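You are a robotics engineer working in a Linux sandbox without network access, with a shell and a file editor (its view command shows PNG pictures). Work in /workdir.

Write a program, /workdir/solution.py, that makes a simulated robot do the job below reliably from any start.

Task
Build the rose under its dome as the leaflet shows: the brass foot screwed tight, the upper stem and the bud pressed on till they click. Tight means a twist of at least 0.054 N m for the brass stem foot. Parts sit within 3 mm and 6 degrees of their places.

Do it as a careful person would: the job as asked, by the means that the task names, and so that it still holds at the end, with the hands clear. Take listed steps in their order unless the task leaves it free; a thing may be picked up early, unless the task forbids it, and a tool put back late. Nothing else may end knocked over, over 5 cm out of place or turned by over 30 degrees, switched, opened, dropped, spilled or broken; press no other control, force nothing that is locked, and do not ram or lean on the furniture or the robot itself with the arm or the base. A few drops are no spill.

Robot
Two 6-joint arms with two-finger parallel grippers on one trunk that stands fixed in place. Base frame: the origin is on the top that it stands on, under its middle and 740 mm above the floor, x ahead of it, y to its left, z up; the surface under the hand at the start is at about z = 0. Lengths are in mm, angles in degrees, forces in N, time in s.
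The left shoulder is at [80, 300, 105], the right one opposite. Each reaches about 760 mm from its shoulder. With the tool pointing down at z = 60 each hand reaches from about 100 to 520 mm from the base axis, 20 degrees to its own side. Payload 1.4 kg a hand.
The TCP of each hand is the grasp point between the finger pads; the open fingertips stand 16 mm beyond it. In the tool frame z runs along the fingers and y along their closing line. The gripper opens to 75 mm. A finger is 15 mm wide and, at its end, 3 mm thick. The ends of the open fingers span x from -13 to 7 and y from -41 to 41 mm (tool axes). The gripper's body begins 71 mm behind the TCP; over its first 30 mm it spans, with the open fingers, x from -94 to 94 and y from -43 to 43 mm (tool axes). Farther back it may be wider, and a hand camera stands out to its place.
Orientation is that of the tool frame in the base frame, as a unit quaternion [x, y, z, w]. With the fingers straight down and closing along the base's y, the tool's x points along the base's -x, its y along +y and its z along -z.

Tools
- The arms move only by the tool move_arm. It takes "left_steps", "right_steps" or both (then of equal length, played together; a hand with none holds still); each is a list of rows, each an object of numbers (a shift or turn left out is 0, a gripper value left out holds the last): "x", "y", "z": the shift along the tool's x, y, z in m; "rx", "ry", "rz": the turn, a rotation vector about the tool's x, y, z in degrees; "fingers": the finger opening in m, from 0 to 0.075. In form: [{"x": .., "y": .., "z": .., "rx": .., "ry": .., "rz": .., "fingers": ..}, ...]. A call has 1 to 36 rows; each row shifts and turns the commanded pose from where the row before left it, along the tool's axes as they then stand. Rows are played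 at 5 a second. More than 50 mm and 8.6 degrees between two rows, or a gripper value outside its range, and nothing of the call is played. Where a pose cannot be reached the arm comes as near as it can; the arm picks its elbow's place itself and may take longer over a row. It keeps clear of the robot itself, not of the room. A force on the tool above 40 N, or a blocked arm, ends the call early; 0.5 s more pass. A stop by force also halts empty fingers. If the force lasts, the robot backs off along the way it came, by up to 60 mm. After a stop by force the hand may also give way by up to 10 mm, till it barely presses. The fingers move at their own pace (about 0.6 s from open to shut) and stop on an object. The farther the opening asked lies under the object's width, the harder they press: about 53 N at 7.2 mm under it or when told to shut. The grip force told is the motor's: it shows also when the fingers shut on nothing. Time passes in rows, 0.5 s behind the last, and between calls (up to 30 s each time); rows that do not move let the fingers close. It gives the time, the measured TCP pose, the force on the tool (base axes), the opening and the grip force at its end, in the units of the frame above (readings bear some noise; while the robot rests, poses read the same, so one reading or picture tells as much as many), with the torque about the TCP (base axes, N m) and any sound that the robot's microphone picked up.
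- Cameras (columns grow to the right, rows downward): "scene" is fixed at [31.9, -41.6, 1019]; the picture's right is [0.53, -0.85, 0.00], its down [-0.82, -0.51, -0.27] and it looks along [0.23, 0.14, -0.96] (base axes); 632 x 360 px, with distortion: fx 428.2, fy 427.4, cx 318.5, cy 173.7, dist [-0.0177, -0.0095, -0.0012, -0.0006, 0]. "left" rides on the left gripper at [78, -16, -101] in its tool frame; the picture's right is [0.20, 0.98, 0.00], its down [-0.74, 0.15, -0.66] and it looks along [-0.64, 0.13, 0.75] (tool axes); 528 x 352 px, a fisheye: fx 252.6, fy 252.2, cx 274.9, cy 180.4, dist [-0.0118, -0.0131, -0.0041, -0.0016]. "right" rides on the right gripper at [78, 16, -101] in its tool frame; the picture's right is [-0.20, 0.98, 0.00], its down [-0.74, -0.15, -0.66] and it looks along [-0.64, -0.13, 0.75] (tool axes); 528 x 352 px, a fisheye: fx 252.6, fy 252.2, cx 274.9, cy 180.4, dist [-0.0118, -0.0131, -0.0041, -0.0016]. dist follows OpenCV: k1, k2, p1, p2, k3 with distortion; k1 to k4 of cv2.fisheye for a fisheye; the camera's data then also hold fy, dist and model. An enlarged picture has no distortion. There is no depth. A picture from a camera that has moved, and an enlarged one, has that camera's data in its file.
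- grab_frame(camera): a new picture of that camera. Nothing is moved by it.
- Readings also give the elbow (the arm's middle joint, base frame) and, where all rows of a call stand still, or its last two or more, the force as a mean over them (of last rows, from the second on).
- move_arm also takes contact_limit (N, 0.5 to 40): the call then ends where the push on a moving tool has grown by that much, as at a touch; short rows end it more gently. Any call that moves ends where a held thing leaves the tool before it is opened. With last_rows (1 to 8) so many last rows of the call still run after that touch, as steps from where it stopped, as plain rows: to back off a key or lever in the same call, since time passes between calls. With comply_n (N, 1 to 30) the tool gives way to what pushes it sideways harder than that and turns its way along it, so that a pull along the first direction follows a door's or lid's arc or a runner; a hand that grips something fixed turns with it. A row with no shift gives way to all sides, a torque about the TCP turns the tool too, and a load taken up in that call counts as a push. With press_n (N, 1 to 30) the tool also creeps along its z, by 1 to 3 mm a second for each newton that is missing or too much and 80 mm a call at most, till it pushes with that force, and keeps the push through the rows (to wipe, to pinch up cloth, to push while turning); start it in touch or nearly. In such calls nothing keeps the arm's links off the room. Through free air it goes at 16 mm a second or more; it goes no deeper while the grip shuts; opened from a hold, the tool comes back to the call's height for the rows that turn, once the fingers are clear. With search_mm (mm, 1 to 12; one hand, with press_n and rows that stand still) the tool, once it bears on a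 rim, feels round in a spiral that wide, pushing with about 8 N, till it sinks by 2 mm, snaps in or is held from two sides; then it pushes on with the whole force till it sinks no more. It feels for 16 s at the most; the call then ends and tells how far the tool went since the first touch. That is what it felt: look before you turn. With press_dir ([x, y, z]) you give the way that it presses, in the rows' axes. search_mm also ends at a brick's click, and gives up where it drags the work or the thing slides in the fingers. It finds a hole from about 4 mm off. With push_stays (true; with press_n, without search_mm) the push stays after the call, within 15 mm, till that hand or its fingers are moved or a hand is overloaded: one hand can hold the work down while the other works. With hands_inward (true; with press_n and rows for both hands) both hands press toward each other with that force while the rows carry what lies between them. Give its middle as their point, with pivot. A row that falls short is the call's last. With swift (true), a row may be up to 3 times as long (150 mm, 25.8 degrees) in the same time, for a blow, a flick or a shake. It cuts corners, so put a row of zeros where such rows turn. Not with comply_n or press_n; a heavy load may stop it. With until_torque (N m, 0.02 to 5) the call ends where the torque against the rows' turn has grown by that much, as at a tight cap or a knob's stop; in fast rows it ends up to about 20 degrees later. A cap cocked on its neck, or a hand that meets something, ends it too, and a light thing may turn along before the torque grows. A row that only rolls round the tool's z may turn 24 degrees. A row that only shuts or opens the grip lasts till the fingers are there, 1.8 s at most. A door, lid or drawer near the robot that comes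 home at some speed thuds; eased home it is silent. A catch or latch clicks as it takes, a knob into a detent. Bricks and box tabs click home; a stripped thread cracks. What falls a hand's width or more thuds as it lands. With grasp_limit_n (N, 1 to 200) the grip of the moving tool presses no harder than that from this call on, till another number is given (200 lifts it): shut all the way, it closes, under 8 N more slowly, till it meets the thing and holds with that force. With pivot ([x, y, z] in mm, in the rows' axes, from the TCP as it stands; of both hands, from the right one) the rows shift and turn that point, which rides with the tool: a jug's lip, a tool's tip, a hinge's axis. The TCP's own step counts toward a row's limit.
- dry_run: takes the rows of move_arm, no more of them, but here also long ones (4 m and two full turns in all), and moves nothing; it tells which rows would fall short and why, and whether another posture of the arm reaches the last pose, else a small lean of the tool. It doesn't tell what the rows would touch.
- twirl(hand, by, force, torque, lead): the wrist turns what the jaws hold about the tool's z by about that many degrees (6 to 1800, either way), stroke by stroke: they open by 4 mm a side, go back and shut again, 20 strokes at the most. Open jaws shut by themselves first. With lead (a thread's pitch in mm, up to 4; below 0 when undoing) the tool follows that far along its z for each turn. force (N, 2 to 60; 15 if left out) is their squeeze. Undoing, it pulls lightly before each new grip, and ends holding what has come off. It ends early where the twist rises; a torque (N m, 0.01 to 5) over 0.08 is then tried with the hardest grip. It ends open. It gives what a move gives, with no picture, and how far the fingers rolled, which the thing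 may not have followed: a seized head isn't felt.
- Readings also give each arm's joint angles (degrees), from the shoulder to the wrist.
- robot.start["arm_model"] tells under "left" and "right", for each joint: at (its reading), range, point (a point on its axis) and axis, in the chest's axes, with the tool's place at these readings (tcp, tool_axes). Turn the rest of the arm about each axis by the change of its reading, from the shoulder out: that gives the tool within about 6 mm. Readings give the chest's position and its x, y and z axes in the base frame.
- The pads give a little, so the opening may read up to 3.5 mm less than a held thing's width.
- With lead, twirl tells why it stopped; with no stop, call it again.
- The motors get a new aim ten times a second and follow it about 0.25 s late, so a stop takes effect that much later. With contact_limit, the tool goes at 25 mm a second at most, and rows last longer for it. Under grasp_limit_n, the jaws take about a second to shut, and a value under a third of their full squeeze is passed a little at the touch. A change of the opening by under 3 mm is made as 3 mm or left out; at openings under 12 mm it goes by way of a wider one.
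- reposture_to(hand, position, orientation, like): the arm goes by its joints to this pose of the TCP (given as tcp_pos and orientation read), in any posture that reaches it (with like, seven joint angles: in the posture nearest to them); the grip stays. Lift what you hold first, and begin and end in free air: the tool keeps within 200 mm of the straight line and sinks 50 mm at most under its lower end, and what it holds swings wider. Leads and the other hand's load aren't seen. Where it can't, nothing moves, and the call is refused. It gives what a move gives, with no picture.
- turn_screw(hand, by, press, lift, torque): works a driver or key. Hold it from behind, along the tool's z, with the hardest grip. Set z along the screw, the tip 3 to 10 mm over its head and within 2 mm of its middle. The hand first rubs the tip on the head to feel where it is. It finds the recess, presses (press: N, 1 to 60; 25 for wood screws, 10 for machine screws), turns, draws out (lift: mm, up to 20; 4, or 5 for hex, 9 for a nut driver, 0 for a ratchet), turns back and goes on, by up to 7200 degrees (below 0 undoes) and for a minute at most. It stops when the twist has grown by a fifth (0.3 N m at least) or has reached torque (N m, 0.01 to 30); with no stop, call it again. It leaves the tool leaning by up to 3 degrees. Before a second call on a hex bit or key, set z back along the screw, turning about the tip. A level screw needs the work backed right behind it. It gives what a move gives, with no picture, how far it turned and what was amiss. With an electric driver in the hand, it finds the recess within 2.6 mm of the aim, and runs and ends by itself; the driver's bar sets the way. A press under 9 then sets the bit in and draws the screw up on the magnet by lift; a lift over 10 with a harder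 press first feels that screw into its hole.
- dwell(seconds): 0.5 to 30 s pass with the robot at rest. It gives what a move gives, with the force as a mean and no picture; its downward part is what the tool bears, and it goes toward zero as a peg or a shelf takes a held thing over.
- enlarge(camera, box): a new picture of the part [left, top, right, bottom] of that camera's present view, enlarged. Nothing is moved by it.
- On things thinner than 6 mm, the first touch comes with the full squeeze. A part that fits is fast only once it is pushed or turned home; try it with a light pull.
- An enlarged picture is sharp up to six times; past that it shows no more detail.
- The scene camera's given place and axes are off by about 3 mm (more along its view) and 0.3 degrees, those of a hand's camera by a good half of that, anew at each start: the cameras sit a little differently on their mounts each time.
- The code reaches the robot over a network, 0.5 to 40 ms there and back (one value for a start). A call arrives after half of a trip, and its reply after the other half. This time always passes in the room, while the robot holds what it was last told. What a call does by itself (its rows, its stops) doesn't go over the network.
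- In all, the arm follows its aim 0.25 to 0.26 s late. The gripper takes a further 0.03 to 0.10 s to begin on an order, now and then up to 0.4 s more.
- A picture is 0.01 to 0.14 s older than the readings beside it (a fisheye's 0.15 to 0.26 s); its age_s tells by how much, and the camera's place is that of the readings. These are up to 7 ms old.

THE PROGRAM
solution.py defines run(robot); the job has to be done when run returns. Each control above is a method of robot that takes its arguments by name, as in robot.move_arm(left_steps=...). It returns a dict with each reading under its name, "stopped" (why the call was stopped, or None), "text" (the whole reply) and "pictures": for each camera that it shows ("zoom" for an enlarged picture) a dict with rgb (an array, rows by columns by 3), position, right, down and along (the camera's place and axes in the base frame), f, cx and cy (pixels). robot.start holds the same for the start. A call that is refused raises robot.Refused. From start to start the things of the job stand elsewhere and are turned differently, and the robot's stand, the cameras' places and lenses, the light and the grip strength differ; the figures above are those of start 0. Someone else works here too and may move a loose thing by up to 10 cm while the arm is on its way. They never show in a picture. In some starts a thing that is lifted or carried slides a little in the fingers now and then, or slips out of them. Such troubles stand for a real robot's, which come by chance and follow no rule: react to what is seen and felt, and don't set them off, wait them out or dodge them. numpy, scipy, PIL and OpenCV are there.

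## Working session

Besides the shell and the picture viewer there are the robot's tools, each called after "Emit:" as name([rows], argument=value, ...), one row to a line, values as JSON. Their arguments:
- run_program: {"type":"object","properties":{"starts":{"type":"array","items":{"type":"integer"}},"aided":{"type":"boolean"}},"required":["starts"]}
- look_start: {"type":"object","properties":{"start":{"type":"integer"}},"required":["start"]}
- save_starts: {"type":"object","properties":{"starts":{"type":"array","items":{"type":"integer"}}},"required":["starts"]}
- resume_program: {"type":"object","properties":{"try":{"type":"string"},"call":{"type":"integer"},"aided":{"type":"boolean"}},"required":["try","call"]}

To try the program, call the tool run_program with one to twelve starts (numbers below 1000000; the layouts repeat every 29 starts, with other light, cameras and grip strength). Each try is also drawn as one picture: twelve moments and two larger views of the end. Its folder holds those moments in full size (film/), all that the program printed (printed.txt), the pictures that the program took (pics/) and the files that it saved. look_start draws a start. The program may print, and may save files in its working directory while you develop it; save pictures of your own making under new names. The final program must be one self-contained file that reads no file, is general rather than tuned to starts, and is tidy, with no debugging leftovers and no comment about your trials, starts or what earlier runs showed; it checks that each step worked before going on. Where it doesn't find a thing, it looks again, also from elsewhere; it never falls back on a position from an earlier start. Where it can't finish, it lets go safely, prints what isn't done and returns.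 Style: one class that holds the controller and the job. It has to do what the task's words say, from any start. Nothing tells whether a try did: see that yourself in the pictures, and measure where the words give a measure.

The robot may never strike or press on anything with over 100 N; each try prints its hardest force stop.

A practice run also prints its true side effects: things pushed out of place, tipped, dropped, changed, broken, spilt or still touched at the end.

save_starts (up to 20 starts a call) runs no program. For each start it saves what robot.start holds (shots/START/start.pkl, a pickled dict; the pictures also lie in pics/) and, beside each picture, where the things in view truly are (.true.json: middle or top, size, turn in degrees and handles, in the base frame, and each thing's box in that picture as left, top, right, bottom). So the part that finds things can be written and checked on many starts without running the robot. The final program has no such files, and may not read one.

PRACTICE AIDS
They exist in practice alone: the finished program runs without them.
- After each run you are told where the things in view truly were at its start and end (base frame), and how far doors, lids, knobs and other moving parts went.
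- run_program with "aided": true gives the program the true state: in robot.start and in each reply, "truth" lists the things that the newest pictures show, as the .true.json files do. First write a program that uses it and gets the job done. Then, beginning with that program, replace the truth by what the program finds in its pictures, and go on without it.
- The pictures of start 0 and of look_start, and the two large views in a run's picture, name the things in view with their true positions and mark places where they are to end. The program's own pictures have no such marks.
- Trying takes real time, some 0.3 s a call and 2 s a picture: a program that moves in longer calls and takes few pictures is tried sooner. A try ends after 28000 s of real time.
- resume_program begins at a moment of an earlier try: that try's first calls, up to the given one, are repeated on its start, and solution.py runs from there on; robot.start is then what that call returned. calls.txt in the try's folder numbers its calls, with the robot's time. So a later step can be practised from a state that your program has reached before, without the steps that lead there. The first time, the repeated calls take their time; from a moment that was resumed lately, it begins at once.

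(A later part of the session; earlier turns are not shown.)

```bash
cd /workdir; cat src/d_motion.py
```

```text
class RoseBuilder:
    """Controller and job. A step that goes wrong raises RuntimeError and is tried again."""

    def __init__(self, robot):
        self.robot = robot
        self.readings = {key: value for key, value in robot.start.items() if key != 'pictures'}
        self.read = {hand: self.joint_readings(hand) for hand in HANDS}
        self.aim = {hand: None for hand in HANDS}
        self.commanded = {hand: None for hand in HANDS}
        self.drag = {hand: np.c_[FRICTION, 0.15 * np.eye(6)[1], -0.07 * np.eye(6)[1], np.zeros(6)] for hand in HANDS}
        self.doubt = {hand: np.tile(np.diag([0.25, 0.04, 0.04, 0.1]) ** 2, (6, 1, 1)) for hand in HANDS}
        self.biased = {hand: np.zeros(6) for hand in HANDS}
        self.first = dict(self.read)
        self.errors = {hand: USUAL_ERRORS for hand in HANDS}
        self.base = {hand: self.base_pose(hand, USUAL_ERRORS) for hand in HANDS}
        self.mount = {hand: self.picture_mount(hand, robot.start['pictures'][hand]) for hand in HANDS}
        self.lens = {hand: self.picture_view(robot.start['pictures'][hand], np.eye(4)) for hand in HANDS}
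        self.resting = {hand: True for hand in HANDS}
        self.held = {hand: None for hand in HANDS}
        self.things = {}
        self.built = []
        self.parked = set()
        self.sightings = []
        self.glances = []
        self.false_places = []
        self.misfit = 0
        self.clicks = 0
        self.tight = False
        self.board = self.leaflet = None
        self.ceiling = ABOVE_DOME
        self.random = np.random.default_rng(0)

    # ---- Readings ----

    def call(self, tool, **arguments):
        try:
            reply = getattr(self.robot, tool)(**arguments)
        except self.robot.Refused as refusal:
            raise RuntimeError('%s was refused: %s' % (tool, refusal))
        self.clicks += len(re.findall('heard.*(snap|click)', reply['text']))
        self.readings.update({key: value for key, value in reply.items() if key != 'pictures'})
        if 'left_tcp_pos' in reply:
            self.read = {hand: self.joint_readings(hand) for hand in HANDS}
        return reply

    def joint_readings(self, hand):
        """Joint angles that agree best with the rounded angles and the rounded tool pose."""
        q = np.delete(np.array(self.readings[hand + '_joint angles'], float), 2)
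        T, J = forward(hand, q), jacobian(hand, q)
        R = Rotation.from_quat(self.readings[hand + '_orientation']).as_matrix()
        miss = np.r_[self.readings[hand + '_tcp_pos'] - T[:3, 3], rotvec(R @ T[:3, :3].T)]
        weight = np.array([0.4, 0.4, 0.4, 0.6, 0.6, 0.6])
        return q + np.linalg.lstsq(np.r_[J * weight[:, None], np.eye(6)], np.r_[miss * weight, np.zeros(6)], None)[0]

    def opening(self, hand):
        return self.readings[hand + '_grip_width']

    def links(self, hand):
        """Joint angles behind the gears' backlash."""
        lag = 0 if self.aim[hand] is None else self.aim[hand] - self.read[hand]
        return self.read[hand] - BACKLASH * np.clip(2 * lag / FRICTION, -1, 1)

    @staticmethod
    def deviation(hand, q, errors):
        """How far the true joint angles lie from the read ones: offsets, and bending under the arm's weight."""
        bend = weight_torques(hand, q) * errors[12:15]
        return errors[:6] + bend @ np.eye(6)[1:4]

    def base_pose(self, hand, errors):
        """Where the arm truly stands, counted from where the fingertips were read at the start."""
        q, lean = self.first[hand], pose(rotation([*errors[18:], 0]))
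        tips = (lean @ forward(hand, q + self.deviation(hand, q, errors)))[:3, 3]
        return shifted(lean, forward(hand, q)[:3, 3] + errors[15:18] - tips)

    def joints(self, hand):
        q = self.links(hand)
        return q + self.deviation(hand, q, self.errors[hand])

    def as_read(self, hand, q):
        errors = self.errors[hand]
        return q - self.deviation(hand, q - errors[:6], errors)

    def tool(self, hand, q=None):
        """The true pose of the tool, now or at true joint angles."""
        return self.base[hand] @ forward(hand, self.joints(hand) if q is None else q)

    def solve(self, hand, poses):
        return solve_joints(hand, inverse(self.base[hand]) @ poses)

    # ---- Obstacles ----

    def floor_height(self, points):
        if self.board is None:
            return np.full(np.shape(points)[:-1], BOARD_TOP)
        return np.where(box_distance(np.asarray(points) * [1, 1, 0], self.board, BOARD_HALF) <= 0, BOARD_TOP, 0.)

    def thing_distances(self, points, names):
        gaps = [cylinder_distance(points, self.things[name], *cylinder)
                for name in names if name in self.things for cylinder in PARTS[name].hull]
        return np.min(gaps + [np.full(points.shape[:-1], 999.)], 0)

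    def distances(self, points, ignore=()):
        """How far the points are from the room, the things, and the layer where things may lie unseen."""
        x, y, z = np.moveaxis(points, -1, 0)
        gaps = [z, np.hypot(x, y) - np.where(z < 110, 52, 35), y + 570, 660 - y, np.where(z < 70, 595, 640) - x,
                self.thing_distances(points, set(self.things) - set(ignore))]
        gaps += [np.maximum(np.hypot(*np.moveaxis(points - arm_base(hand), -1, 0)[:2]) - 75, z - 12) for hand in HANDS]
        if self.board is not None:
            gaps += [box_distance(points, self.board, BOARD_HALF), box_distance(points, self.leaflet, LEAFLET_HALF)]
        if self.ceiling:
            gaps.append(box_distance(points, pose(None, [450, 0, 0]), [300, 600, self.ceiling]))
        return np.min(gaps, 0)

    def spheres(self, hand, q, opening, load):
        """Spheres round the arm and round its load, and how many of them belong to the hand."""
        centres, radii, in_hand = arm_spheres(hand, q, opening)
        centres = apply(self.base[hand], centres)
        if load:
            skin = apply(load.pose, hull_points(load.name))
            centres = np.concatenate([apply(self.tool(hand, q), skin), centres], -2)
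            radii, in_hand = np.r_[np.zeros(len(skin)), radii], in_hand + len(skin)
        return centres, radii, in_hand

    def clearance(self, hand, q, opening=None, ignore=(), load=True, both=True, guided=False):
        """The least gap round the arm for each row of joint angles. Fingertips guided by sight need less."""
        opening = self.opening(hand) if opening is None else opening
        centres, radii, in_hand = self.spheres(hand, q, opening, self.held[hand] if load is True else load)
        away = norm(centres[:, :-3] - self.tool(hand, q)[:, None, :3, 3])
        gaps = self.distances(centres[:, :-3], ignore) - radii[:-3] - np.clip(away / 25 - 4, 0, 8)
        if guided:
            gaps *= np.interp(away, [25, 60, 140], [10, 3, 1.5])
        own = np.minimum(cylinder_distance(centres[:, :in_hand], pose(None, arm_base(hand)), 60, -105, 45),
                         norm(centres[:, :in_hand, None] - centres[:, None, -5:-1]).min(-1) - 50) - radii[:in_hand]
        least = np.minimum(gaps.min(1), own.min(1))
        if both:
            other = OTHER[hand]
            theirs, their_radii, _ = self.spheres(other, self.joints(other), self.opening(other), self.held[other])
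            a, b = [(r > 0) | (np.arange(len(r)) % 5 == 0) for r in (radii, their_radii)]
            least = np.minimum(least, sphere_gap(centres[:, a], radii[a], theirs[b], their_radii[b]) - 25)
        return least

    def joint_margin(self, hand, q):
        """Degrees left to the nearest joint limit or singular posture, for true joint angles."""
        read = q - self.errors[hand][:6]
        heading = turn(2, SIDE[hand] * read[..., 0])[..., 0]
        outreach = ((chain(hand, read)[1][3] - arm_base(hand)) * heading).sum(-1)
        margin = np.minimum(np.minimum(read - LOWER, UPPER - read).min(-1), (outreach - 65) / 4)
        return np.nan_to_num(margin, nan=-99)

    def room(self, hand, poses, margin=3.5, **options):
        """Joint angles and clearance for tool poses; the clearance is -99 out of reach."""
        q = self.solve(hand, poses)
        gap = np.full(len(q), -99.)
        within = np.flatnonzero(self.joint_margin(hand, q) > margin)
        for start in range(0, len(within), 400):
            some = within[start:start + 400]
            gap[some] = self.clearance(hand, q[some], **options)
        return q, gap

    def route(self, hand, goal, margin=16):
        """Corners of a short, free way in joint space, or None."""
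        ends = np.array([self.joints(hand), goal])
        end_gaps, slack = self.clearance(hand, ends), min(3, self.joint_margin(hand, ends).min() - 2)

        def free(q):
            needed = (end_gaps - 1 + 0.15 * norm((q[:, None] - ends) * LEVERS)).min(1)
            return (self.clearance(hand, q) > np.minimum(needed, margin)) & (self.joint_margin(hand, q) > slack)

        if free(subdivide(ends, 1.5)).all():
            return ends
        lifts = np.array([[0, -a, b, 0, 0, 0] for a, b in ((5, 0), (12, 0), (12, -8), (24, 0), (24, 12), (35, 8))])
        bases = ends[0] + np.linspace(0, 1, 4)[:, None] * (ends[1] - ends[0])
        nodes = np.r_[ends, (bases[:, None] + lifts).reshape(-1, 6)]
        for scatter in (8, 16, 28):
            extra = bases[self.random.integers(4, size=50)] + lifts[self.random.integers(6, size=50)]
            nodes = np.r_[nodes, extra + self.random.normal(0, scatter, (50, 6))]
            nodes = np.r_[ends, nodes[2:][free(nodes[2:])]]
            cost, checked = norm((nodes[:, None] - nodes) * LEVERS) + 15, set()
            for _ in range(150):
                length, before = dijkstra(cost, indices=1, return_predecessors=True)
                if length[0] > 1e5:
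                    break
                way = [0]
                while way[-1] != 1:
                    way.append(before[way[-1]])
                for a, b in zip(way, way[1:]):
                    if (a, b) not in checked and not free(subdivide(nodes[[a, b]], 1.5)).all():
                        cost[a, b] = cost[b, a] = 1e6
                        break
                    checked.add((a, b))
                else:
                    return nodes[way]
        return None

    # ---- Motion ----

    def anchor(self, hand):
        """Rows are relative; this makes the commanded pose a known one: the one that is read."""
        q = np.clip(self.read[hand], LOWER + 0.5, UPPER - 0.5)
        T = forward(hand, q)
        position, orientation = T[:3, 3].round(1), Rotation.from_matrix(T[:3, :3]).as_quat().round(3)
        with suppress(RuntimeError):
            self.call('reposture_to', hand=hand, position=position.tolist(), orientation=orientation.tolist(),
                      like=np.insert(q, 2, 0).tolist())
        self.commanded[hand] = pose(Rotation.from_quat(orientation).as_matrix(), position)
        self.aim[hand], self.biased[hand], self.resting[hand] = q, np.zeros(6), False

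    def row_to(self, hand, T):
        """The next row. The robot rounds its rows, so each makes up for the rounding of those before."""
        step = inverse(self.commanded[hand]) @ T
        shift, turning = step[:3, 3].round(1), rotvec(step[:3, :3]).round(2)
        self.commanded[hand] = self.commanded[hand] @ pose(rotation(turning), shift)
        return dict(zip(('x', 'y', 'z', 'rx', 'ry', 'rz'), np.r_[shift / 1000, turning].tolist()))

    def play(self, hand, aims, opening=None, **options):
        """Sends commanded joint angles, a row for each."""
        rows = []
        for last, aim in zip([self.aim[hand], *aims], aims):
            count = 1 + int(max(norm((aim - last) * LEVERS) / 45, abs(aim - last)[3:].max() / 8))
            while True:
                T = forward(hand, np.linspace(last, aim, count + 1))
                D = inverse(T[:-1]) @ T[1:]
                if norm(D[:, :3, 3]).max() < 48 and norm(rotvec(D[:, :3, :3])).max() < 8.4:
                    break
                count += 1
            rows += [self.row_to(hand, goal) for goal in T[1:]]
        if opening is not None:
            rows[0]['fingers'] = float(np.clip(opening, 0, 75)) / 1000
        self.aim[hand], self.resting[hand] = np.array(aims[-1]), False
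        for start in range(0, len(rows), 36):
            reply = self.call('move_arm', **{hand + '_steps': rows[start:start + 36]}, **options)
            if reply['stopped'] or 'out of reach' in reply['text']:
                self.note('STOP', hand, reply['stopped'], self.read[hand], 'aim', self.aim[hand])  # dev
                self.anchor(hand)
                self.check_load(hand)
                raise RuntimeError('the %s arm was stopped: %s' % (hand, reply['stopped'] or 'out of reach'))
        self.check_load(hand)

    def check_load(self, hand):
        load = self.held[hand]
        if load and self.opening(hand) < load.grip.width - 4.5:
            self.held[hand] = None
            self.things.pop(load.name, None)
            raise RuntimeError('the %s has slipped out of the fingers' % PARTS[load.name].title)

    def bias(self, hand, q, push=0.):
        """The lead that carries the load's weight and makes it push down."""
        if not self.held[hand]:
            return yielding(hand, q, -push * UP, np.array([0., 0., 16.]))
        load = self.held[hand]
        shape = PARTS[load.name]
        return (yielding(hand, q, shape.weight * UP, apply(load.pose, [0, 0, shape.middle]))
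                + yielding(hand, q, -push * UP, load.pose[:3, 3]))

    def lead(self, hand, path, push=0.):
        """Commands for a path of true joint angles, each ahead by what friction holds back.

        The lead is built up gently before and eased afterwards, so that no joint is shaken loose or creeps on.
        Also gives the last direction of each joint, and the last bias."""
        last = self.links(hand)
        lag, directions, aims = self.aim[hand] - last - self.biased[hand], np.zeros(6), []
        for true in path:
            q, bias = self.as_read(hand, true), self.bias(hand, true, push)
            moving = abs(q - last) > 0.04
            directions = np.where(moving, np.sign(q - last), directions)
            terms = lag_terms(hand, q, directions) * self.drag[hand]
            needed = np.where(moving, terms.sum(1), lag)
            if not aims:
                aims += [self.aim[hand] + k * (needed - lag + bias - self.biased[hand]) for k in (0.4, 0.8)]
            lag, last = needed, np.where(moving, q, last)
            aims.append(last + lag + bias)
        aims += [aims[-1] - k * terms[:, :2].sum(1) for k in (0, 0, 0, 0.2, 0.4)]
        return list(np.clip(aims, LOWER + 0.5, UPPER - 0.5)), directions, bias

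    def follow(self, hand, path, opening=None, learn=True, push=0., **options):
        """Moves through true joint angles, a row for each; in free air it learns how far the joints stay behind."""
        aims, directions, self.biased[hand] = self.lead(hand, path, push)
        self.play(hand, aims, opening, **options)
        self.resting[hand] = True
        if learn:
            terms = lag_terms(hand, self.links(hand), directions) * abs(directions)[:, None]
            lag = aims[-3] - self.links(hand) - self.biased[hand]
            surprise = np.clip(lag - (terms * self.drag[hand]).sum(1), -0.6, 0.6)
            P = self.doubt[hand] + np.diag([0.02, 0.002, 0.002, 0.01]) ** 2
            spread = np.einsum('jab,jb->ja', P, terms)
            gain = spread / ((spread * terms).sum(1) + (0.2 if len(path) < 6 else 0.35) ** 2)[:, None]
            self.drag[hand] = self.drag[hand] + gain * surprise[:, None]
            self.doubt[hand] = P - gain[:, :, None] * spread[:, None]

    def travel(self, hand, goals):
        """Goes round all obstacles to the first of these joint angles to which there is a free way.

        Near dome and plinth it goes in short legs, and the other hand checks on them before each."""
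        corners = next((way for way in (self.route(hand, q) for q in goals) if way is not None), None)
        if corners is None:
            raise RuntimeError('no free way for the %s arm' % hand)
        for a, b in zip(corners, corners[1:]):
            legs = np.linspace(a, b, 2 + int(self.passes_near(hand, a, b) * norm((b - a) * LEVERS) / 120))
            for start, end in zip(legs, legs[1:]):
                if self.passes_near(hand, start, end):
                    self.watch(OTHER[hand])
                way = end - start
                count = 3 + int(max(norm(way * LEVERS) / (16 if self.held[hand] else 24), abs(way).max() / 4.4))
                self.follow(hand, start + way * eased(count)[:, None])

    def passes_near(self, hand, a, b):
        """Whether dome or plinth, if someone has shifted them, could stand in the way between two postures."""
        centres, radii, _ = self.spheres(hand, subdivide(np.array([a, b]), 4), self.opening(hand), self.held[hand])
        names = ['plinth', 'dome', *self.built]
        top = max([apply(self.things[n], [0, 0, 2 * PARTS[n].middle])[2] for n in names if n in self.things] + [0])
        low = centres[..., 2] - radii < top + 8
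        return bool((low & (self.thing_distances(centres, names) - radii < 105)).any())

    def go_to(self, hand, T):
        self.travel(hand, [self.solve(hand, T)])

    def line(self, hand, goal, stride):
        """True joint angles that take the tool straight to a pose."""
        T = self.tool(hand)
        length = max(norm(goal[:3, 3] - T[:3, 3]), 2 * norm(rotvec(goal[:3, :3] @ T[:3, :3].T)))
        count = 1 + int(length / stride)
        path = self.solve(hand, between(T, goal, np.arange(1, count + 1) / count))
        if self.joint_margin(hand, path).min() < -1:
            raise RuntimeError('out of reach for the %s arm' % hand)
        return path

    def slide(self, hand, goal, stride=8, **options):
        self.follow(hand, self.line(hand, goal, stride), **options)

    def trim(self, hand, goal, point, weights):
        """The weighted miss of a point of the tool, and the joint angles that mend it best.

        A joint either rests or slips a fair step, and each that slips brings its own scatter."""
        subsets = (np.arange(1, 64)[:, None] >> np.arange(6)) & 1
        q, T = self.joints(hand), self.tool(hand)
        miss = np.r_[apply(goal, point) - apply(T, point), rotvec(goal[:3, :3] @ T[:3, :3].T)] * weights
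        J = jacobian(hand, q)
        J[:3] += np.radians(np.cross(J[3:].T, T[:3, :3] @ point)).T
        J *= np.array(weights)[:, None]
        steps = np.linalg.pinv(J * subsets[:, None]) @ miss * subsets
        steps = np.sign(steps) * np.maximum(abs(steps), 0.12) * subsets
        cost = norm(steps @ J.T - miss) ** 2 + 0.06 * subsets @ (SCATTER * norm(J.T)) ** 2
        cost += 99 * (self.joint_margin(hand, q + steps) < 1)
        return norm(miss), q + steps[cost.argmin()]

    def settle(self, hand, goal, point=(0, 0, 16), weights=(2, 2, 0.7, 0.7, 0.7, 0.15), tries=8, learn=True):
        """Trims the pose till the weighted miss is under one."""
        for _ in range(tries):
            miss, q = self.trim(hand, goal, point, weights)
            if miss < 1:
                return True
            self.follow(hand, np.linspace(self.joints(hand), q, 3)[1:], learn=learn)
        return False

    def relax(self, hand):
        """Takes the strain out of the joints, so that the hand stays put when it lets go."""
        self.biased[hand] = self.bias(hand, self.joints(hand))
        lag = np.clip(self.aim[hand] - self.links(hand) - self.biased[hand], -0.4 * FRICTION, 0.4 * FRICTION)
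        self.play(hand, list(np.linspace(self.aim[hand], self.links(hand) + self.biased[hand] + lag, 5)[1:]))

    def grip(self, hand, opening, force=200):
        """Moves the fingers only; gives their opening."""
        self.play(hand, [self.aim[hand]] * 3, opening, grasp_limit_n=force)
        return self.opening(hand)
```

```bash
cd /workdir; cat src/e_look.py src/f_find.py
```

```text
    # ---- Pictures ----

    def picture_mount(self, hand, picture):
        """The camera's pose in the tool, as the picture gives it."""
        R = Rotation.from_matrix(np.c_[picture['right'], picture['down'], picture['along']]).as_matrix()
        return inverse(forward(hand, self.read[hand])) @ pose(R, picture['position'])

    @staticmethod
    def picture_view(picture, camera):
        """A picture with its camera's data, and a mask of what is free to be used."""
        image = cv2.GaussianBlur(np.sqrt(np.asarray(picture['rgb'], np.float32)), (0, 0), 0.8)
        view = SimpleNamespace(image=image, free=np.zeros(image.shape[:2], np.float32), edges=None, paints=None,
                               pose=camera, f=picture['f'], centre=np.array([picture['cx'], picture['cy']]), dist=None)
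        view.free[3:-3, 3:-3] = 1
        if picture.get('model') == 'fisheye':
            view.dist, (v, u) = np.array(picture['dist']), np.indices(view.free.shape)
            view.free[(v > 265) | (np.hypot(u - view.centre[0], v - view.centre[1]) > view.f)] = 0
        return view

    def camera(self, hand, links, errors):
        """The true pose of a hand's camera."""
        tool = self.base_pose(hand, errors) @ forward(hand, links + self.deviation(hand, links, errors))
        return tool @ self.mount[hand] @ pose(rotation(errors[9:12]), errors[6:9])

    def come_to_rest(self, hand):
        for _ in range(4):
            before = self.read[hand]
            if self.resting[hand]:
                return
            self.call('dwell', seconds=0.5)
            self.resting[hand] = abs(self.read[hand] - before).max() < 0.15

    def aimed_lens(self, hand):
        self.lens[hand].pose = self.camera(hand, self.links(hand), self.errors[hand])
        return self.lens[hand]

    def in_sight(self, hand, point):
        lens = self.aimed_lens(hand)
        return visible(lens, project(lens, point[None]))[0]

    def take(self, hand, point=None, radius=None, masked=True):
        """A picture by the hand's camera: the whole of it, or enlarged round a point."""
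        self.come_to_rest(hand)
        lens, links = self.aimed_lens(hand), self.links(hand)
        distance = np.inf if point is None else norm(point - lens.pose[:3, 3])
        if point is None:
            picture = self.call('grab_frame', camera=hand)['pictures'][hand]
        else:
            half, size = max(36, lens.f * np.arctan(radius / distance)), np.array(lens.free.shape[::-1])
            middle = np.clip(project(lens, point), 30, size - 30)
            box = np.r_[np.maximum(middle - half, 0), np.minimum(middle + half, size)]
            picture = self.call('enlarge', camera=hand, box=[int(v) for v in box])['pictures']['zoom']
        view = self.picture_view(picture, lens.pose)
        view.hand, view.links = hand, links
        if masked:
            mask_fingers(view, self.tool(hand), self.opening(hand))
            self.mask_arm(view, OTHER[hand], distance)
        return view

    def mask_arm(self, view, hand, within):
        """Masks what of an arm is within that distance of the camera."""
        mask_fingers(view, self.tool(hand), self.opening(hand), within)
        centres, radii, _ = self.spheres(hand, self.joints(hand), self.opening(hand), None)
        for centre, radius in zip(centres, radii):
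            if radius and norm(centre - view.pose[:3, 3]) < within:
                cover(view, centre + ring(radius, 0, 12) @ swing(UP, centre - view.pose[:3, 3]).T)

    def glance(self, hand):
        """Takes a wide picture and keeps it for the search."""
        self.glances.append(self.take(hand))
        return self.glances[-1]

    def close_up(self, hand, name, T, reach):
        shape = PARTS[name]
        view = self.take(hand, apply(T, [0, 0, shape.middle]), np.hypot(shape.radius, shape.middle) + reach)
        read_colours(view, {other: U for other, U in self.things.items() if other != name})
        return view

    def viewpoints(self, hand, point, distance, elevation, count=2000):
        """Joint angles of free poses from which the camera sees the point beyond the fingertips."""
        u = self.random.uniform(size=(7, count))
        R = (turn(2, heading_of(point - arm_base(hand)) + 50 * u[0] - 25) @ turn(1, 10 - 75 * u[1])
             @ turn(0, 60 * u[2] - 30) @ DOWNWARD @ turn(2, 200 * u[3] - 100))
        ray = unit(np.c_[0.5 * u[4] - 0.25, -0.22 - 0.25 * u[5], np.ones(count)]) @ self.mount[hand][:3, :3].T
        seen = self.mount[hand][:3, 3] + ray * (distance[0] + (distance[1] - distance[0]) * u[6])[:, None]
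        poses = pose(R, point - (R @ seen[..., None])[..., 0])
        steep = 90 - angle_between((R @ ray[..., None])[..., 0], -UP)
        q, gap = self.room(hand, poses[(steep > elevation[0]) & (steep < elevation[1])], margin=5)
        return q[gap > 15]

    def look_at(self, hand, point, distance, elevation=(25, 80), unlike=()):
        """Moves to a near viewpoint with a clear view, or to one whose joint angles differ most from those given."""
        for stretch in (1, 1.3, 1.7, 2.2):
            q = self.viewpoints(hand, point, np.array(distance) * stretch, elevation)
            if len(q) > 5:
                cost = norm((q - self.joints(hand)) * LEVERS)
                if len(unlike):
                    cost = 0.02 * cost - norm((q[:, None] - np.array(unlike)) * [2, 1.5, 1.5, 1, 1, 0.6]).min(1)
                eyes = (self.tool(hand, q) @ self.mount[hand])[:, None, :3, 3]
                sight = point + (eyes - point) * np.linspace(0.25, 1, 10)[:, None]
                others = [name for name, T in self.things.items() if norm(T[:2, 3] - point[:2]) > 10]
                cost += 40 * np.maximum(20 - self.thing_distances(sight, others).min(1), 0)
                return self.travel(hand, q[np.argsort(cost)[:4]])
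        raise RuntimeError('no viewpoint for the %s hand' % hand)

    def lookout(self, hand, q=HOME):
        """Goes to one of the high postures from which the camera overlooks the table."""
        if abs(self.read[hand] - q).max() > 3:
            self.travel(hand, [q + self.deviation(hand, q, self.errors[hand])])

    # ---- Calibration ----

    def measure_mount(self, hand):
        """Finds the camera's place on the hand from the outline of the open fingers."""
        self.grip(hand, 75)
        for q in (HOME, *LOOKOUTS):
            self.lookout(hand, q)
            view = self.take(hand, apply(self.tool(hand), [0, 0, 4]), 52, masked=False)
            fit = locate(view, FINGERS, [self.tool(hand)], covariance(2.5, 2.5, 0.15, 0.15), 6)
            self.show(view, [(FINGERS, fit.pose)], 'fingers %.2f' % fit.quality)  # dev
            if fit.quality > 0.6:
                self.mount[hand] = inverse(fit.pose) @ view.pose
                break
        self.grip(hand, 30)

    def sight_plinth(self, hand, guess, reach):
        """Fits the plinth in an enlarged picture; tells whether it is there. The survey calibrates with each fit."""
        view = self.take(hand, apply(guess, [0, 0, 20]), 72 + reach)
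        self.mask_built(view, guess)
        eye, ray, guesses = view.pose[:3, 3], guess[:3, 3] - view.pose[:3, 3], []
        for slip in (0, -2.5, 2.5, -5, 5, -7.5, 7.5) if reach > 15 and self.ceiling else (0,):
            R = rotation(slip * unit(np.cross(ray, UP)))
            guesses.append(pose(R.T, eye + ray * ray[2] / min((R @ ray)[2], ray[2] / 2)))
        fit = locate(view, PARTS['plinth'], guesses, covariance(15, 15, 4 if len(guesses) > 1 else 1), reach, keep=4)
        self.show(view, [(PARTS['plinth'], fit.pose)], 'plinth %.2f' % fit.quality)  # dev
        if fit.quality < 0.43 or fit.shown < 0.5:
            return False
        self.set_plinth(fit.pose)
        if self.ceiling:
            spot, misfit = self.sightings[-1].spot if self.sightings else 0, self.misfit
            self.sightings.append(SimpleNamespace(hand=hand, links=view.links, spot=spot,
                                                  seen=inverse(view.pose) @ fit.pose))
            self.calibrate()
            if self.misfit > misfit + 15 and len(self.sightings) > 1:
                self.sightings[-1].spot += 1
                self.calibrate()
        return True

    def calibrate(self):
        """Finds joint offsets, camera mounts and bending such that all sightings show a level plinth on its spots."""
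        spots, groups = self.sightings[-1].spot + 1, []
        for hand in HANDS:
            own = [(s.links, s.seen, s.spot) for s in self.sightings if s.hand == hand]
            if own:
                groups.append((hand, *map(np.array, zip(*own))))

        def misses(x):
            errors = dict(zip(HANDS, USUAL_ERRORS + x[:40].reshape(2, 20) * ERROR_SPREAD))
            places = np.c_[x[40:].reshape(-1, 2), np.full(spots, BOARD_TOP + 20)]
            out = [x[:40]]
            for hand, links, seen, spot in groups:
                T = self.camera(hand, links, errors[hand]) @ seen
                noise = 0.2 + norm(seen[:, :3, 3])[:, None] / 700
                out.append(((T[:, :3, 3] + 20 * T[:, :3, 2] - places[spot]) / noise).ravel())
                out.append((np.degrees(T[:, :2, 2]) / 0.2).ravel())
            return np.concatenate(out)

        start = least_squares(misses, np.r_[np.zeros(40), np.tile(self.things['plinth'][:2, 3], spots)], max_nfev=4)
        found = least_squares(misses, start.x, loss='soft_l1', f_scale=2, ftol=1e-4)
        self.note('calibration', len(self.sightings), 'spots', spots, 'cost', found.cost, 'max', abs(found.fun[40:]).max(), found.x[3:6] * 2.5, found.x[23:26] * 2.5, found.x[-2:], level=2)  # dev
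        self.errors, self.misfit = dict(zip(HANDS, USUAL_ERRORS + found.x[:40].reshape(2, 20) * ERROR_SPREAD)), found.cost
        self.base = {hand: self.base_pose(hand, self.errors[hand]) for hand in HANDS}
        self.set_plinth(pose(None, [*found.x[-2:], BOARD_TOP]))
        for view in self.glances:
            view.pose = self.camera(view.hand, view.links, self.errors[view.hand])

    def study_plinth(self, hand, distance):
        """Looks at the plinth from two postures that differ most from those before."""
        self.lookout(OTHER[hand])
        sighted = 0
        for _ in range(5):
            known = [s.links for s in self.sightings if s.hand == hand]
            self.look_at(hand, apply(self.things['plinth'], [0, 0, 20]), distance, unlike=known)
            reach = 25 if len(known) < 4 else 10
            sighted += self.sight_plinth(hand, self.things['plinth'], reach) or self.seek_plinth(hand)
            if sighted > 1 and len(known) > 2:
                return

    # ---- Measuring ----

    def set_plinth(self, T):
        for name in ['plinth', *self.built]:
            self.things[name] = T @ pose(None, [0, 0, PARTS[name].seat])

    def mask_built(self, view, T):
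        for name in self.built:
            if name != 'dome':
                mask_part(view, name, T @ pose(None, [0, 0, PARTS[name].seat]))

    def lose(self, name):
        """Gives up the belief in a thing's place."""
        self.things.pop(name, None)
        raise RuntimeError('the %s is not where it was' % PARTS[name].title)

    def measure(self, hand, name, reach, spread):
        """Fits a part once more from where the hand is."""
        T = self.things[name]
        view = self.close_up(hand, name, T, reach + 5)
        fit = fit_part(view, name, T, spread, reach)
        self.report('measure', name, view, fit, T)  # dev
        if fit is None:
            self.lose(name)
        self.things[name] = fit.pose

    def measure_load(self, hand, eye, slack=1.):
        """Fits the part in a hand, in a picture by this or the other hand; gives the picture."""
        load = self.held[hand]
        self.come_to_rest(hand)
        for slack in (slack, 3):
            tool = self.tool(hand)
            view = self.close_up(eye, load.name, tool @ load.pose, 10 + 4 * slack)
            sizes = [3, 1, 3, 1.5, 6, 1.5] if eye == hand else [6, 6, 6, 2, 2, 2]
            A = np.kron(np.eye(2), tool[:3, :3]) * sizes * slack
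            fit = fit_part(view, load.name, tool @ load.pose, A @ A.T, 2 + 2 * sizes[0] * slack)
            self.report('load', load.name, view, fit, tool @ load.pose)  # dev
            if fit:
                load.pose = inverse(tool) @ fit.pose
                return view
        load.worn += 1
        self.grip(hand, 0, load.grip.force)
        raise RuntimeError('the %s is not seen in the hand' % PARTS[load.name].title)

    def measure_plinth(self, hand, close=(), reach=6):
        """Fits the plinth with what is built on it, past the part in the hand."""
        shape, T, load = assembly(self.built), self.things['plinth'], self.held[hand]
        views = [self.take(hand, apply(T, [0, 0, 25]), 72 + reach), *close]
        for view in views if load else ():
            mask_part(view, load.name, self.tool(hand) @ load.pose)
            view.edges = None
        level, spread = pose(None, T[:3, 3]), covariance(reach, 3, 0.4)
        fit = locate(views[0], shape, [level], spread, reach)
        self.note('base', fit.quality, fit.shown, fit.pose[:3, 3] - T[:3, 3])  # dev
        if fit.quality < 0.3:
            self.show(views[0], [(shape, fit.pose)], 'nobase %.2f' % fit.quality)  # dev
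            self.lose('plinth')
        fit = refine(views, shape, fit.pose, shifted(level, fit.pose[:3, 3] - T[:3, 3]), spread, (4, 2.5, 1.5, 1))
        for view in views: self.show(view, [(shape, fit.pose)], 'base %.2f' % fit.quality)  # dev
        self.set_plinth(fit.pose)

    # ---- Finding things ----

    def survey(self):
        """Calibrates both arms, and finds the furniture and all things."""
        if self.board is None:
            for hand in HANDS:
                self.lookout(OTHER[hand])
                self.measure_mount(hand)
                for q in (*LOOKOUTS, HOME):
                    self.lookout(hand, q)
                    self.seek_plinth(hand)
            self.find('plinth')
            for hand in HANDS:
                self.study_plinth(hand, (280, 380))
            self.find_furniture()
        self.find('dome')
        self.ceiling = ABOVE_PARTS
        for hand in HANDS:
            self.study_plinth(hand, (160, 230))
        self.seek_parts(self.glances)
        self.ceiling = 0

    def find_furniture(self):
        """Finds the board and the leaflet's lower edge by their outlines."""
        corners = BOARD_HALF * [(1, 1, 0), (1, -1, 0), (-1, -1, 0), (-1, 1, 0), (1, 1, 0)]
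        board, strength = best_placing(fused(self.glances, BOARD_TOP, edge_maps), corners, np.arange(-15, 15.1, 0.75))
        beyond = apply(inverse(board), map_points(0))[..., 0] > BOARD_HALF[0] + 10
        edge, strength2 = best_placing(fused(self.glances, 1, edge_maps), np.array([(0, -210., 0), (0, 210, 0)]),
                                       np.arange(-9, 9.1, 0.75), beyond)
        self.note('furniture', board[:3, 3], strength, edge[:3, 3], strength2)  # dev
        if min(strength, strength2) < 0.2:
            raise RuntimeError('board and leaflet were not found')
        self.board, self.leaflet = board, leaflet_pose(edge)

    def seek_plinth(self, hand):
        """Sights the plinth where a wide picture shows a large circle."""
        maps = edge_maps(*top_view(self.glance(hand), 16))
        votes = np.max([outline_votes(maps, ring(r)) for r in range(52, 77, 4)], 0)
        known = self.things.get('plinth')
        return any(self.sight_plinth(hand, pose(None, [*place, BOARD_TOP]), 35)
                   for place, strength in map_peaks(votes, 2, 60)
                   if strength > 0.28 and (known is None or norm(place - known[:2, 3]) < 150))

    def seek_dome(self, hand):
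        """Fits the dome where a wide picture shows brass at the height of its knob."""
        brass = fused([self.glance(hand)], 180, colours)[BRASS - 1]
        for place, strength in map_peaks(cv2.GaussianBlur(brass, (0, 0), 8 / CELL), 3, 40):
            if strength > 0.08:
                T = pose(None, [*place, self.floor_height([*place, 0])])
                view = self.close_up(hand, 'dome', T, 20)
                fit = locate(view, PARTS['dome'], [T], covariance(12, 1.5, 0.7), 20, T)
                self.report('dome %.2f' % strength, 'dome', view, fit, T)  # dev
                if fit.quality > 0.42 and fit.shown > 0.5:
                    self.things['dome'] = fit.pose
                    return True
        return False

    def unexplained(self, views):
        """The place where the pictures show most of the parts' colours apart from the known things, or None."""
        face = [(-LEAFLET_HALF[0], y, z) for y in (-230, 230) for z in (38 - LEAFLET_HALF[2], LEAFLET_HALF[2])]
        brass = {'dome': np.r_[ring(20, 150), ring(20, 186)], 'plinth': np.r_[ring(14, 20), ring(14, 50)]}
        for view in views:
            cover(view, apply(self.leaflet, face))
            for name, T in self.things.items():
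                if name in brass:
                    cover(view, apply(T, brass[name]))
                else:
                    mask_part(view, name, T)
        score = cv2.GaussianBlur(fused(views, 16, colours).sum(0), (0, 0), 14 / CELL)
        for place, strength in map_peaks(score, 12, 35):
            if strength > 0.08 and all(norm(place - false) > 25 for false in self.false_places):
                self.note('blob', place, strength)  # dev
                return place
        return None

    def inspect(self, place):
        """Looks at what lies at a place, from above and from the side; notes it if it is a loose part."""
        point, views = np.r_[place, self.floor_height([*place, 0]) + 12], []
        for hand in sorted(HANDS, key=lambda hand: norm(point - arm_base(hand))):
            self.lookout(OTHER[hand])
            for elevation in ((55, 85), (20, 45)):
                if len(views) < 2 and len(self.viewpoints(hand, point, (160, 300), elevation)) > 20:
                    self.look_at(hand, point, (160, 220), elevation)
                    views.append(self.take(hand, point, 62))
                    read_colours(views[-1], {n: T for n, T in self.things.items() if n in self.built})
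            if len(views) > 1:
                break
        fit = views and identify(views, [name for name in LOOSE if name not in self.built], point - 12 * UP)
        for view in views: self.report('inspect', fit.name, view, fit, pose(None, point))  # dev
        if not fit or fit.likeness < 0.5:
            return self.false_places.append(place)
        T = fit.pose
        if tilt_of(T) < {'leaf': 3, 'moss': 6}.get(fit.name, 11):
            middle = apply(T, [0, 0, PARTS[fit.name].middle])
            T = pose(swing(T[:3, 2], UP) @ T[:3, :3], middle - PARTS[fit.name].middle * UP)
        self.things[fit.name] = T

    def seek_parts(self, views):
        """Inspects each place that the pictures leave unexplained."""
        for _ in range(12):
            place = self.unexplained(views)
            if place is None:
                return
            self.inspect(place)
            for view in views:
                cover(view, np.r_[ring(22, 5), ring(22, 25)] + [*place, 0])

    def seek(self, hand, name):
        """Looks for a thing from where the hand is; tells whether it is known then."""
        if name in LOOSE:
            self.seek_parts([self.take(hand)])
            return name in self.things
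        return self.seek_dome(hand) if name == 'dome' else self.seek_plinth(hand)

    def find(self, name):
        """Looks for a thing that isn't known: from where the hands are, from the lookouts, and all over from near."""
        if name in self.things or any(self.seek(hand, name) for hand in HANDS):
            return
        ceiling = self.ceiling
        self.ceiling = max(ceiling, ABOVE_PARTS if name in LOOSE else ABOVE_DOME if name == 'dome' else 170)
        try:
            for q, hand in product((HOME, *LOOKOUTS), HANDS):
                self.lookout(OTHER[hand])
                self.lookout(hand, q)
                if self.seek(hand, name):
                    return
            self.false_places = []
            for y, x in product((0, 150, 300, 450, -150, -300, -450), (180, 320, 460)):
                hand = HANDS[y < 0]
                self.lookout(OTHER[hand])
                with suppress(RuntimeError):
                    self.look_at(hand, np.array([x, y, 20.]), (240, 320), (40, 85))
                if self.seek(hand, name):
                    return
        finally:
            self.ceiling = ceiling
        raise RuntimeError('the %s was not found' % PARTS[name].title)

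    def refresh(self):
        """Brings both hands home and looks whether a part has turned up at a new place."""
        for hand in HANDS:
            self.lookout(hand)
        self.seek_parts([self.take(hand) for hand in HANDS])

    def watch(self, eye):
        """A resting hand checks that dome and plinth stand where they were seen."""
        middles = {name: apply(self.things[name], [0, 0, PARTS[name].middle]) for name in ('plinth', 'dome')
                   if name in self.things and name not in self.built}
        middles = {name: middle for name, middle in middles.items() if self.in_sight(eye, middle)}
        if self.ceiling > ABOVE_PARTS or self.held[eye] or not middles:
            return
        points = np.array(list(middles.values()))
        view = self.take(eye, points.mean(0), norm(points[0] - points[-1]) / 2 + 100)
        load = self.held[OTHER[eye]]
        if load and load.name != 'dome':
            mask_part(view, load.name, self.tool(OTHER[eye]) @ load.pose)
        for name in middles:
            T = self.things[name]
            if name == 'plinth':
                self.mask_built(view, T)
            fit = locate(view, PARTS[name], [T], covariance(4, 2, 0.5), 6, T, 1)
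            self.note('watch', eye, name, fit.quality, fit.shown, fit.pose[:3, 3] - T[:3, 3], level=2)  # dev
            if fit.quality < 0.35 and fit.shown > 0.6:
                self.show(view, [(PARTS[name], fit.pose)], 'watch %.2f' % fit.quality)  # dev
                if self.seek(eye, name) and norm(self.things[name][:3, 3] - T[:3, 3]) > 12:
                    raise RuntimeError('the %s has been moved' % PARTS[name].title)
```

```bash
cd /workdir; cat src/g_plan.py src/i_job.py
```

```text
    # ---- Planning ----

    def rate(self, hand, poses, back=STANDOFF, lift=LIFT, **options):
        """How roomy each tool pose is, drawn back and lifted as well; below zero it can't be taken."""
        score = np.full(len(poses), 30.)
        for way in (poses, shifted(poses, lift * UP), backed(poses, back)):
            live = np.flatnonzero(score > 0)
            q, gap = self.room(hand, way[live], guided=True, both=False, load=None, **options)
            spare = np.minimum(gap - 4, 2.5 * (self.joint_margin(hand, q) - 3.5))
            spare = np.minimum(spare, 30 - 0.1 * np.nan_to_num(abs(q[:, 4:] - [90, 0]).sum(1)))
            score[live] = np.minimum(score[live], spare)
        return score

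    def rate_seat(self, hand, name, grasp, ignore=()):
        """The best score with which a part in this grasp goes on its seat, and the tool's pose there."""
        shape, poses = PARTS[name], self.seat(name) @ pose(turn(2, SPINS)) @ grasp
        scores = self.rate(hand, poses, lift=shape.entry + 16, opening=shape.grip.release, ignore=[name, *ignore])
        return scores.max(), poses[scores.argmax()]

    def plan_pick(self, name, T, ignore=()):
        """The best way to take a part at pose T.

        It is direct if an upright part can then go on its seat, or another one can be handed over."""
        shape, plans, upright = PARTS[name], [], tilt_of(T) < 45
        if upright:
            ways = [(shape.grip, shape.tilts, True), (shape.grip, (-24, -12, 0, 24, 36, 48), False)]
        else:
            ways = [(shape.below, np.arange(-75, -256, -10), True), (shape.grip, np.arange(50, 311, 10), False)]
        for hand, (grip, tilts, direct) in product(HANDS, ways):
            spins = SPINS[::6] if name == 'leaf' else SPINS if upright else np.arange(0, 360, 4)
            grasps = grasp_pose(grip, *grid(tilts, spins))
            poses, scores = T @ grasps, np.full(len(grasps), -99.)
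            down = poses[:, 2, 2] < -0.25
            scores[down] = self.rate(hand, poses[down], opening=grip.opening, ignore=[name, *ignore])
            scores = scores.reshape(len(tilts), -1)
            for rank, tilt in enumerate(tilts):
                if name == 'leaf' and tilt:
                    scores[rank, ::2] = -99
                k = rank * len(spins) + scores[rank].argmax()
                score = scores.flat[k]
                if upright and direct and score > 0:
                    score = min(score, self.rate_seat(hand, name, grasps[k], ignore)[0])
                cost = 1.8 * rank if upright and direct else 0.08 * angle_between(poses[k, :3, 2], -UP)
                worth = min(score, AMPLE) + 0.1 * score - cost + 30 * (score > 0) * (1 + direct)
                plans.append(SimpleNamespace(name=name, hand=hand, grip=grip, grasp=grasps[k], score=score, worth=worth,
                                             direct=direct and score > 0))
                plans[-1].tilt = tilt  # dev
        return max(plans, key=lambda plan: plan.worth)

    def free_spots(self, name):
        """Places on the board for a part, and how much room it has at each."""
        x, y = grid(np.arange(-110, 111, 22), np.arange(-286, 287, 22))
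        radius, local = max(PARTS[name].radius, 25), np.c_[x, y]
        inside = (abs(local) < BOARD_HALF[:2] - radius - 12).all(1)
        inside &= norm(local[:, None] - BOARD_PEGS).min(1) > radius + 12
        spots = apply(self.board, np.c_[local, np.full(len(x), BOARD_TOP)][inside])
        gaps = self.thing_distances(spots + 10 * UP, set(self.things) - {name}) - radius
        return spots[gaps > 10], gaps[gaps > 10]

    def plan_parking(self, hand):
        """A pose on the board for the load, best a near one from which the work can go on."""
        load, best = self.held[hand], (-np.inf, None)
        spots, gaps = self.free_spots(load.name)
        poses = pose(turn(2, SPINS[::3]), spots[:, None]) @ load.rest
        scores = self.rate(hand, poses.reshape(-1, 4, 4) @ inverse(load.pose), opening=load.grip.release)
        scores = scores.reshape(len(spots), -1)
        scores = np.where(scores > 0, np.minimum(scores, AMPLE) + self.random.uniform(0, 2, scores.shape), -999)
        worth = scores.max(1) - 0.02 * norm(spots - self.tool(hand)[:3, 3])
        worth += 0.3 * np.minimum(gaps, 150) if load.name == 'dome' else 0.15 * np.minimum(gaps, 50)
        order = np.argsort(-worth - self.random.uniform(0, 5, len(spots)))
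        for k in order[worth[order] > -500][:20]:
            T = poses[k, scores[k].argmax()]
            onward = self.plan_pick(load.name, T)
            best = max(best, (worth[k] + onward.worth, T), key=lambda item: item[0])
            if onward.direct and onward.score > 10:
                break
        if best[1] is None:
            raise RuntimeError('no place to put the %s down' % PARTS[load.name].title)
        self.note('parking', load.name, best[1][:3, 3], best[0])  # dev
        return best[1]

    def plan_meeting(self, giver, count=12000):
        """A low pose for the load at which the other hand can take it from its top, and that hand's grasp."""
        taker, load = OTHER[giver], self.held[giver]
        grip = PARTS[load.name].above
        tilts, spins = grid((0, 12, 24), SPINS[::6] if load.name == 'leaf' else SPINS[::2])
        grasps = grasp_pose(grip, tilts, spins)
        mine, theirs = hand_spheres(giver, load.grip.release), hand_spheres(taker, grip.opening)
        apart = sphere_gap(apply(inverse(load.pose), mine[0]), mine[1], apply(grasps, theirs[0]), theirs[1])
        attitudes = Rotation.from_quat(self.random.normal(size=(count, 4))).as_matrix()
        attitudes *= np.where(attitudes[:, 2:, 2:] > 0.2, [1, -1, -1], 1)
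        places = self.random.uniform(size=(count, 3)) ** [1, 1, 1.7]
        giving = pose(attitudes, [170, -220, 55] + places * [270, 440, 260])
        room = self.rate(giver, giving, 50, 10, opening=load.grip.release) - 6
        m, k = [a.astype(int) for a in grid(np.flatnonzero(room > 0), np.flatnonzero(apart > min(8, apart.max() - 1)))]
        taking = giving[m] @ load.pose @ grasps[k]
        q = self.solve(taker, taking)
        worth = 0.5 * np.minimum(apart[k], 20) - 0.06 * giving[m, 2, 3] - 0.25 * tilts[k]
        score = np.minimum(room[m], 2.5 * self.joint_margin(taker, q) - 15)
        few = np.argsort(-np.where(score > 0, worth + np.minimum(score, AMPLE), -999))[:1000]
        arms = self.spheres(giver, self.solve(giver, giving[m[few]]), 30, None), self.spheres(taker, q[few], 30, None)
        gap = sphere_gap(*[a for centres, radii, _ in arms for a in (centres[:, radii > 20], radii[radii > 20])])
        score = np.fmin(np.minimum(score[few], self.rate(taker, taking[few], 70, 10, opening=grip.opening) - 6), gap - 10)
        best = few[np.where(score > 0, np.minimum(score, AMPLE) + worth[few], -999).argmax()]
        self.note('meeting', load.name, giving[m[best], :3, 3], 'tilt', tilts[k[best]], 'apart', apart[k[best]], 'n', (score > 0).sum(), score[few == best])  # dev
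        if score.max() <= 0:
            raise RuntimeError('the hands have no place to meet')
        return giving[m[best]], grasps[k[best]]

    def plan_screwing(self):
        """Hand, tilt and the widest range of spins with which the foot can be held on its seat."""
        options, grip = [], PARTS['foot'].grip
        for hand, tilt in product(HANDS, (0, 6, -6, 12, -12)):
            poses = self.seat('foot', 2) @ grasp_pose(grip, tilt, SPINS)
            free = self.rate(hand, poses, 10, 10, opening=grip.opening, ignore=['foot']) > 4
            roll, run = self.solve(hand, poses)[:, 5], 0
            for k in range(2 * len(SPINS)):
                joined = abs(roll[k % len(SPINS)] - roll[(k - 1) % len(SPINS)]) < 40
                run = free[k % len(SPINS)] * (run * joined + 1)
                if run > 3:
                    span = 10. * min(run - 1, 17)
                    options.append((span - 6 * abs(tilt), hand, tilt, 10. * k - span, 10. * k))
        if not options:
            raise RuntimeError('no room to turn the foot')
        return max(options)[1:]

    # ---- The job ----

    def retract(self, hand):
        """From the start pose back and up, away from whatever stands ahead."""
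        self.anchor(hand)
        back = shifted(self.tool(hand), [-55, 0, 25])
        self.slide(hand, back, 15, opening=30)
        self.slide(hand, pose(turn(1, -20) @ DOWNWARD, [min(back[0, 3] - 40, 270), back[1, 3], 235]), 25)

    def withdraw(self):
        """After trouble: empty fingers draw back out of tight places, and a load is lifted clear."""
        if all(self.held.values()):
            self.let_go(next(hand for hand in HANDS if self.held[hand].grip is PARTS[self.held[hand].name].below))
        for hand in sorted(HANDS, key=lambda hand: bool(self.held[hand])):
            load = self.held[hand]
            if load:
                self.things.pop(load.name, None)
            elif self.readings[hand + '_gripper_force'] > 2:
                self.grip(hand, self.opening(hand) + 8, 8)
            for _ in range(3):
                if self.clearance(hand, self.joints(hand)[None])[0] < 10:
                    goal = shifted(self.tool(hand), 15 * UP) if load else backed(self.tool(hand), 15)
                    with suppress(RuntimeError):
                        self.slide(hand, goal, 4, learn=False)

    def fetch(self, name):
        """Takes a part up, or first a loose thing that is in its way."""
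        self.find(name)
        T = self.things[name]
        plan = self.plan_pick(name, T)
        if plan.score <= 0 or (name in self.parked and not plan.direct):
            for other in set(ORDER) & set(self.things) - {name, *self.built}:
                if self.plan_pick(name, T, [other]).worth > plan.worth + 20:
                    aside = self.plan_pick(other, self.things[other])
                    if aside.score > 0:
                        return self.lift(aside)
        if plan.score < -16:
            raise RuntimeError('the %s cannot be reached' % PARTS[name].title)
        self.lift(plan)

    def advance(self, name):
        """Takes the next step toward having a part on its seat, from whatever state the work is in."""
        hand = next((hand for hand in HANDS if self.held[hand]), None)
        load = hand and self.held[hand]
        self.find('plinth')
        if not load or load.name != 'dome':
            self.find('dome')
        if not load:
            return self.screw() if name in self.built else self.fetch(name)
        if load.name == name and load.worn < 3:
            if load.grip is PARTS[name].below:
                return self.hand_over(hand)
            score, spun = self.rate_seat(hand, name, inverse(load.pose))
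            if load.grip is PARTS[name].grip and tilt_of(load.rest) < 45 and score > 0:
                return self.mount_load(hand, spun)
        load.worn += 1
        self.park(hand)

    def is_done(self, name):
        return name in self.built and (self.tight or name != 'foot')

    def persist(self, step, done=None, troubles=10):
        """Repeats a step till its aim is met, or else till it has run through."""
        for _ in range(40):
            try:
                if done and done():
                    return
                step()
                if not done:
                    return
            except Exception as trouble:
                self.note('TROUBLE', trouble if type(trouble) is RuntimeError else traceback.format_exc(), level=0)  # dev
                troubles -= 1
                if not troubles:
                    raise
                with suppress(RuntimeError):
                    self.withdraw()
        raise RuntimeError('the work makes no headway')

    def finish(self):
        """Puts down what is still held and takes the hands away."""
        for hand in HANDS:
            with suppress(RuntimeError):
                self.persist(lambda: self.held[hand] and self.park(hand), troubles=3)
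        for hand in sorted(HANDS, key=lambda hand: -self.tool(hand)[2, 3]):
            with suppress(RuntimeError):
                self.persist(lambda: self.lookout(hand), troubles=3)

    def run(self):
        try:
            for hand in HANDS:
                self.persist(lambda: self.retract(hand))
            self.persist(self.survey)
            for name in ORDER:
                self.checkpoint(name)  # dev
                self.persist(self.refresh)
                self.persist(lambda: self.advance(name), lambda: self.is_done(name))
        except Exception as trouble:
            missing = ', '.join(PARTS[name].title for name in ORDER if not self.is_done(name))
            print('Stopped, because %s. Not done: %s.' % (trouble, missing))
        self.finish()
        self.note('END', self.built, level=0)  # dev


def run(robot):
    RoseBuilder(robot).run()
```

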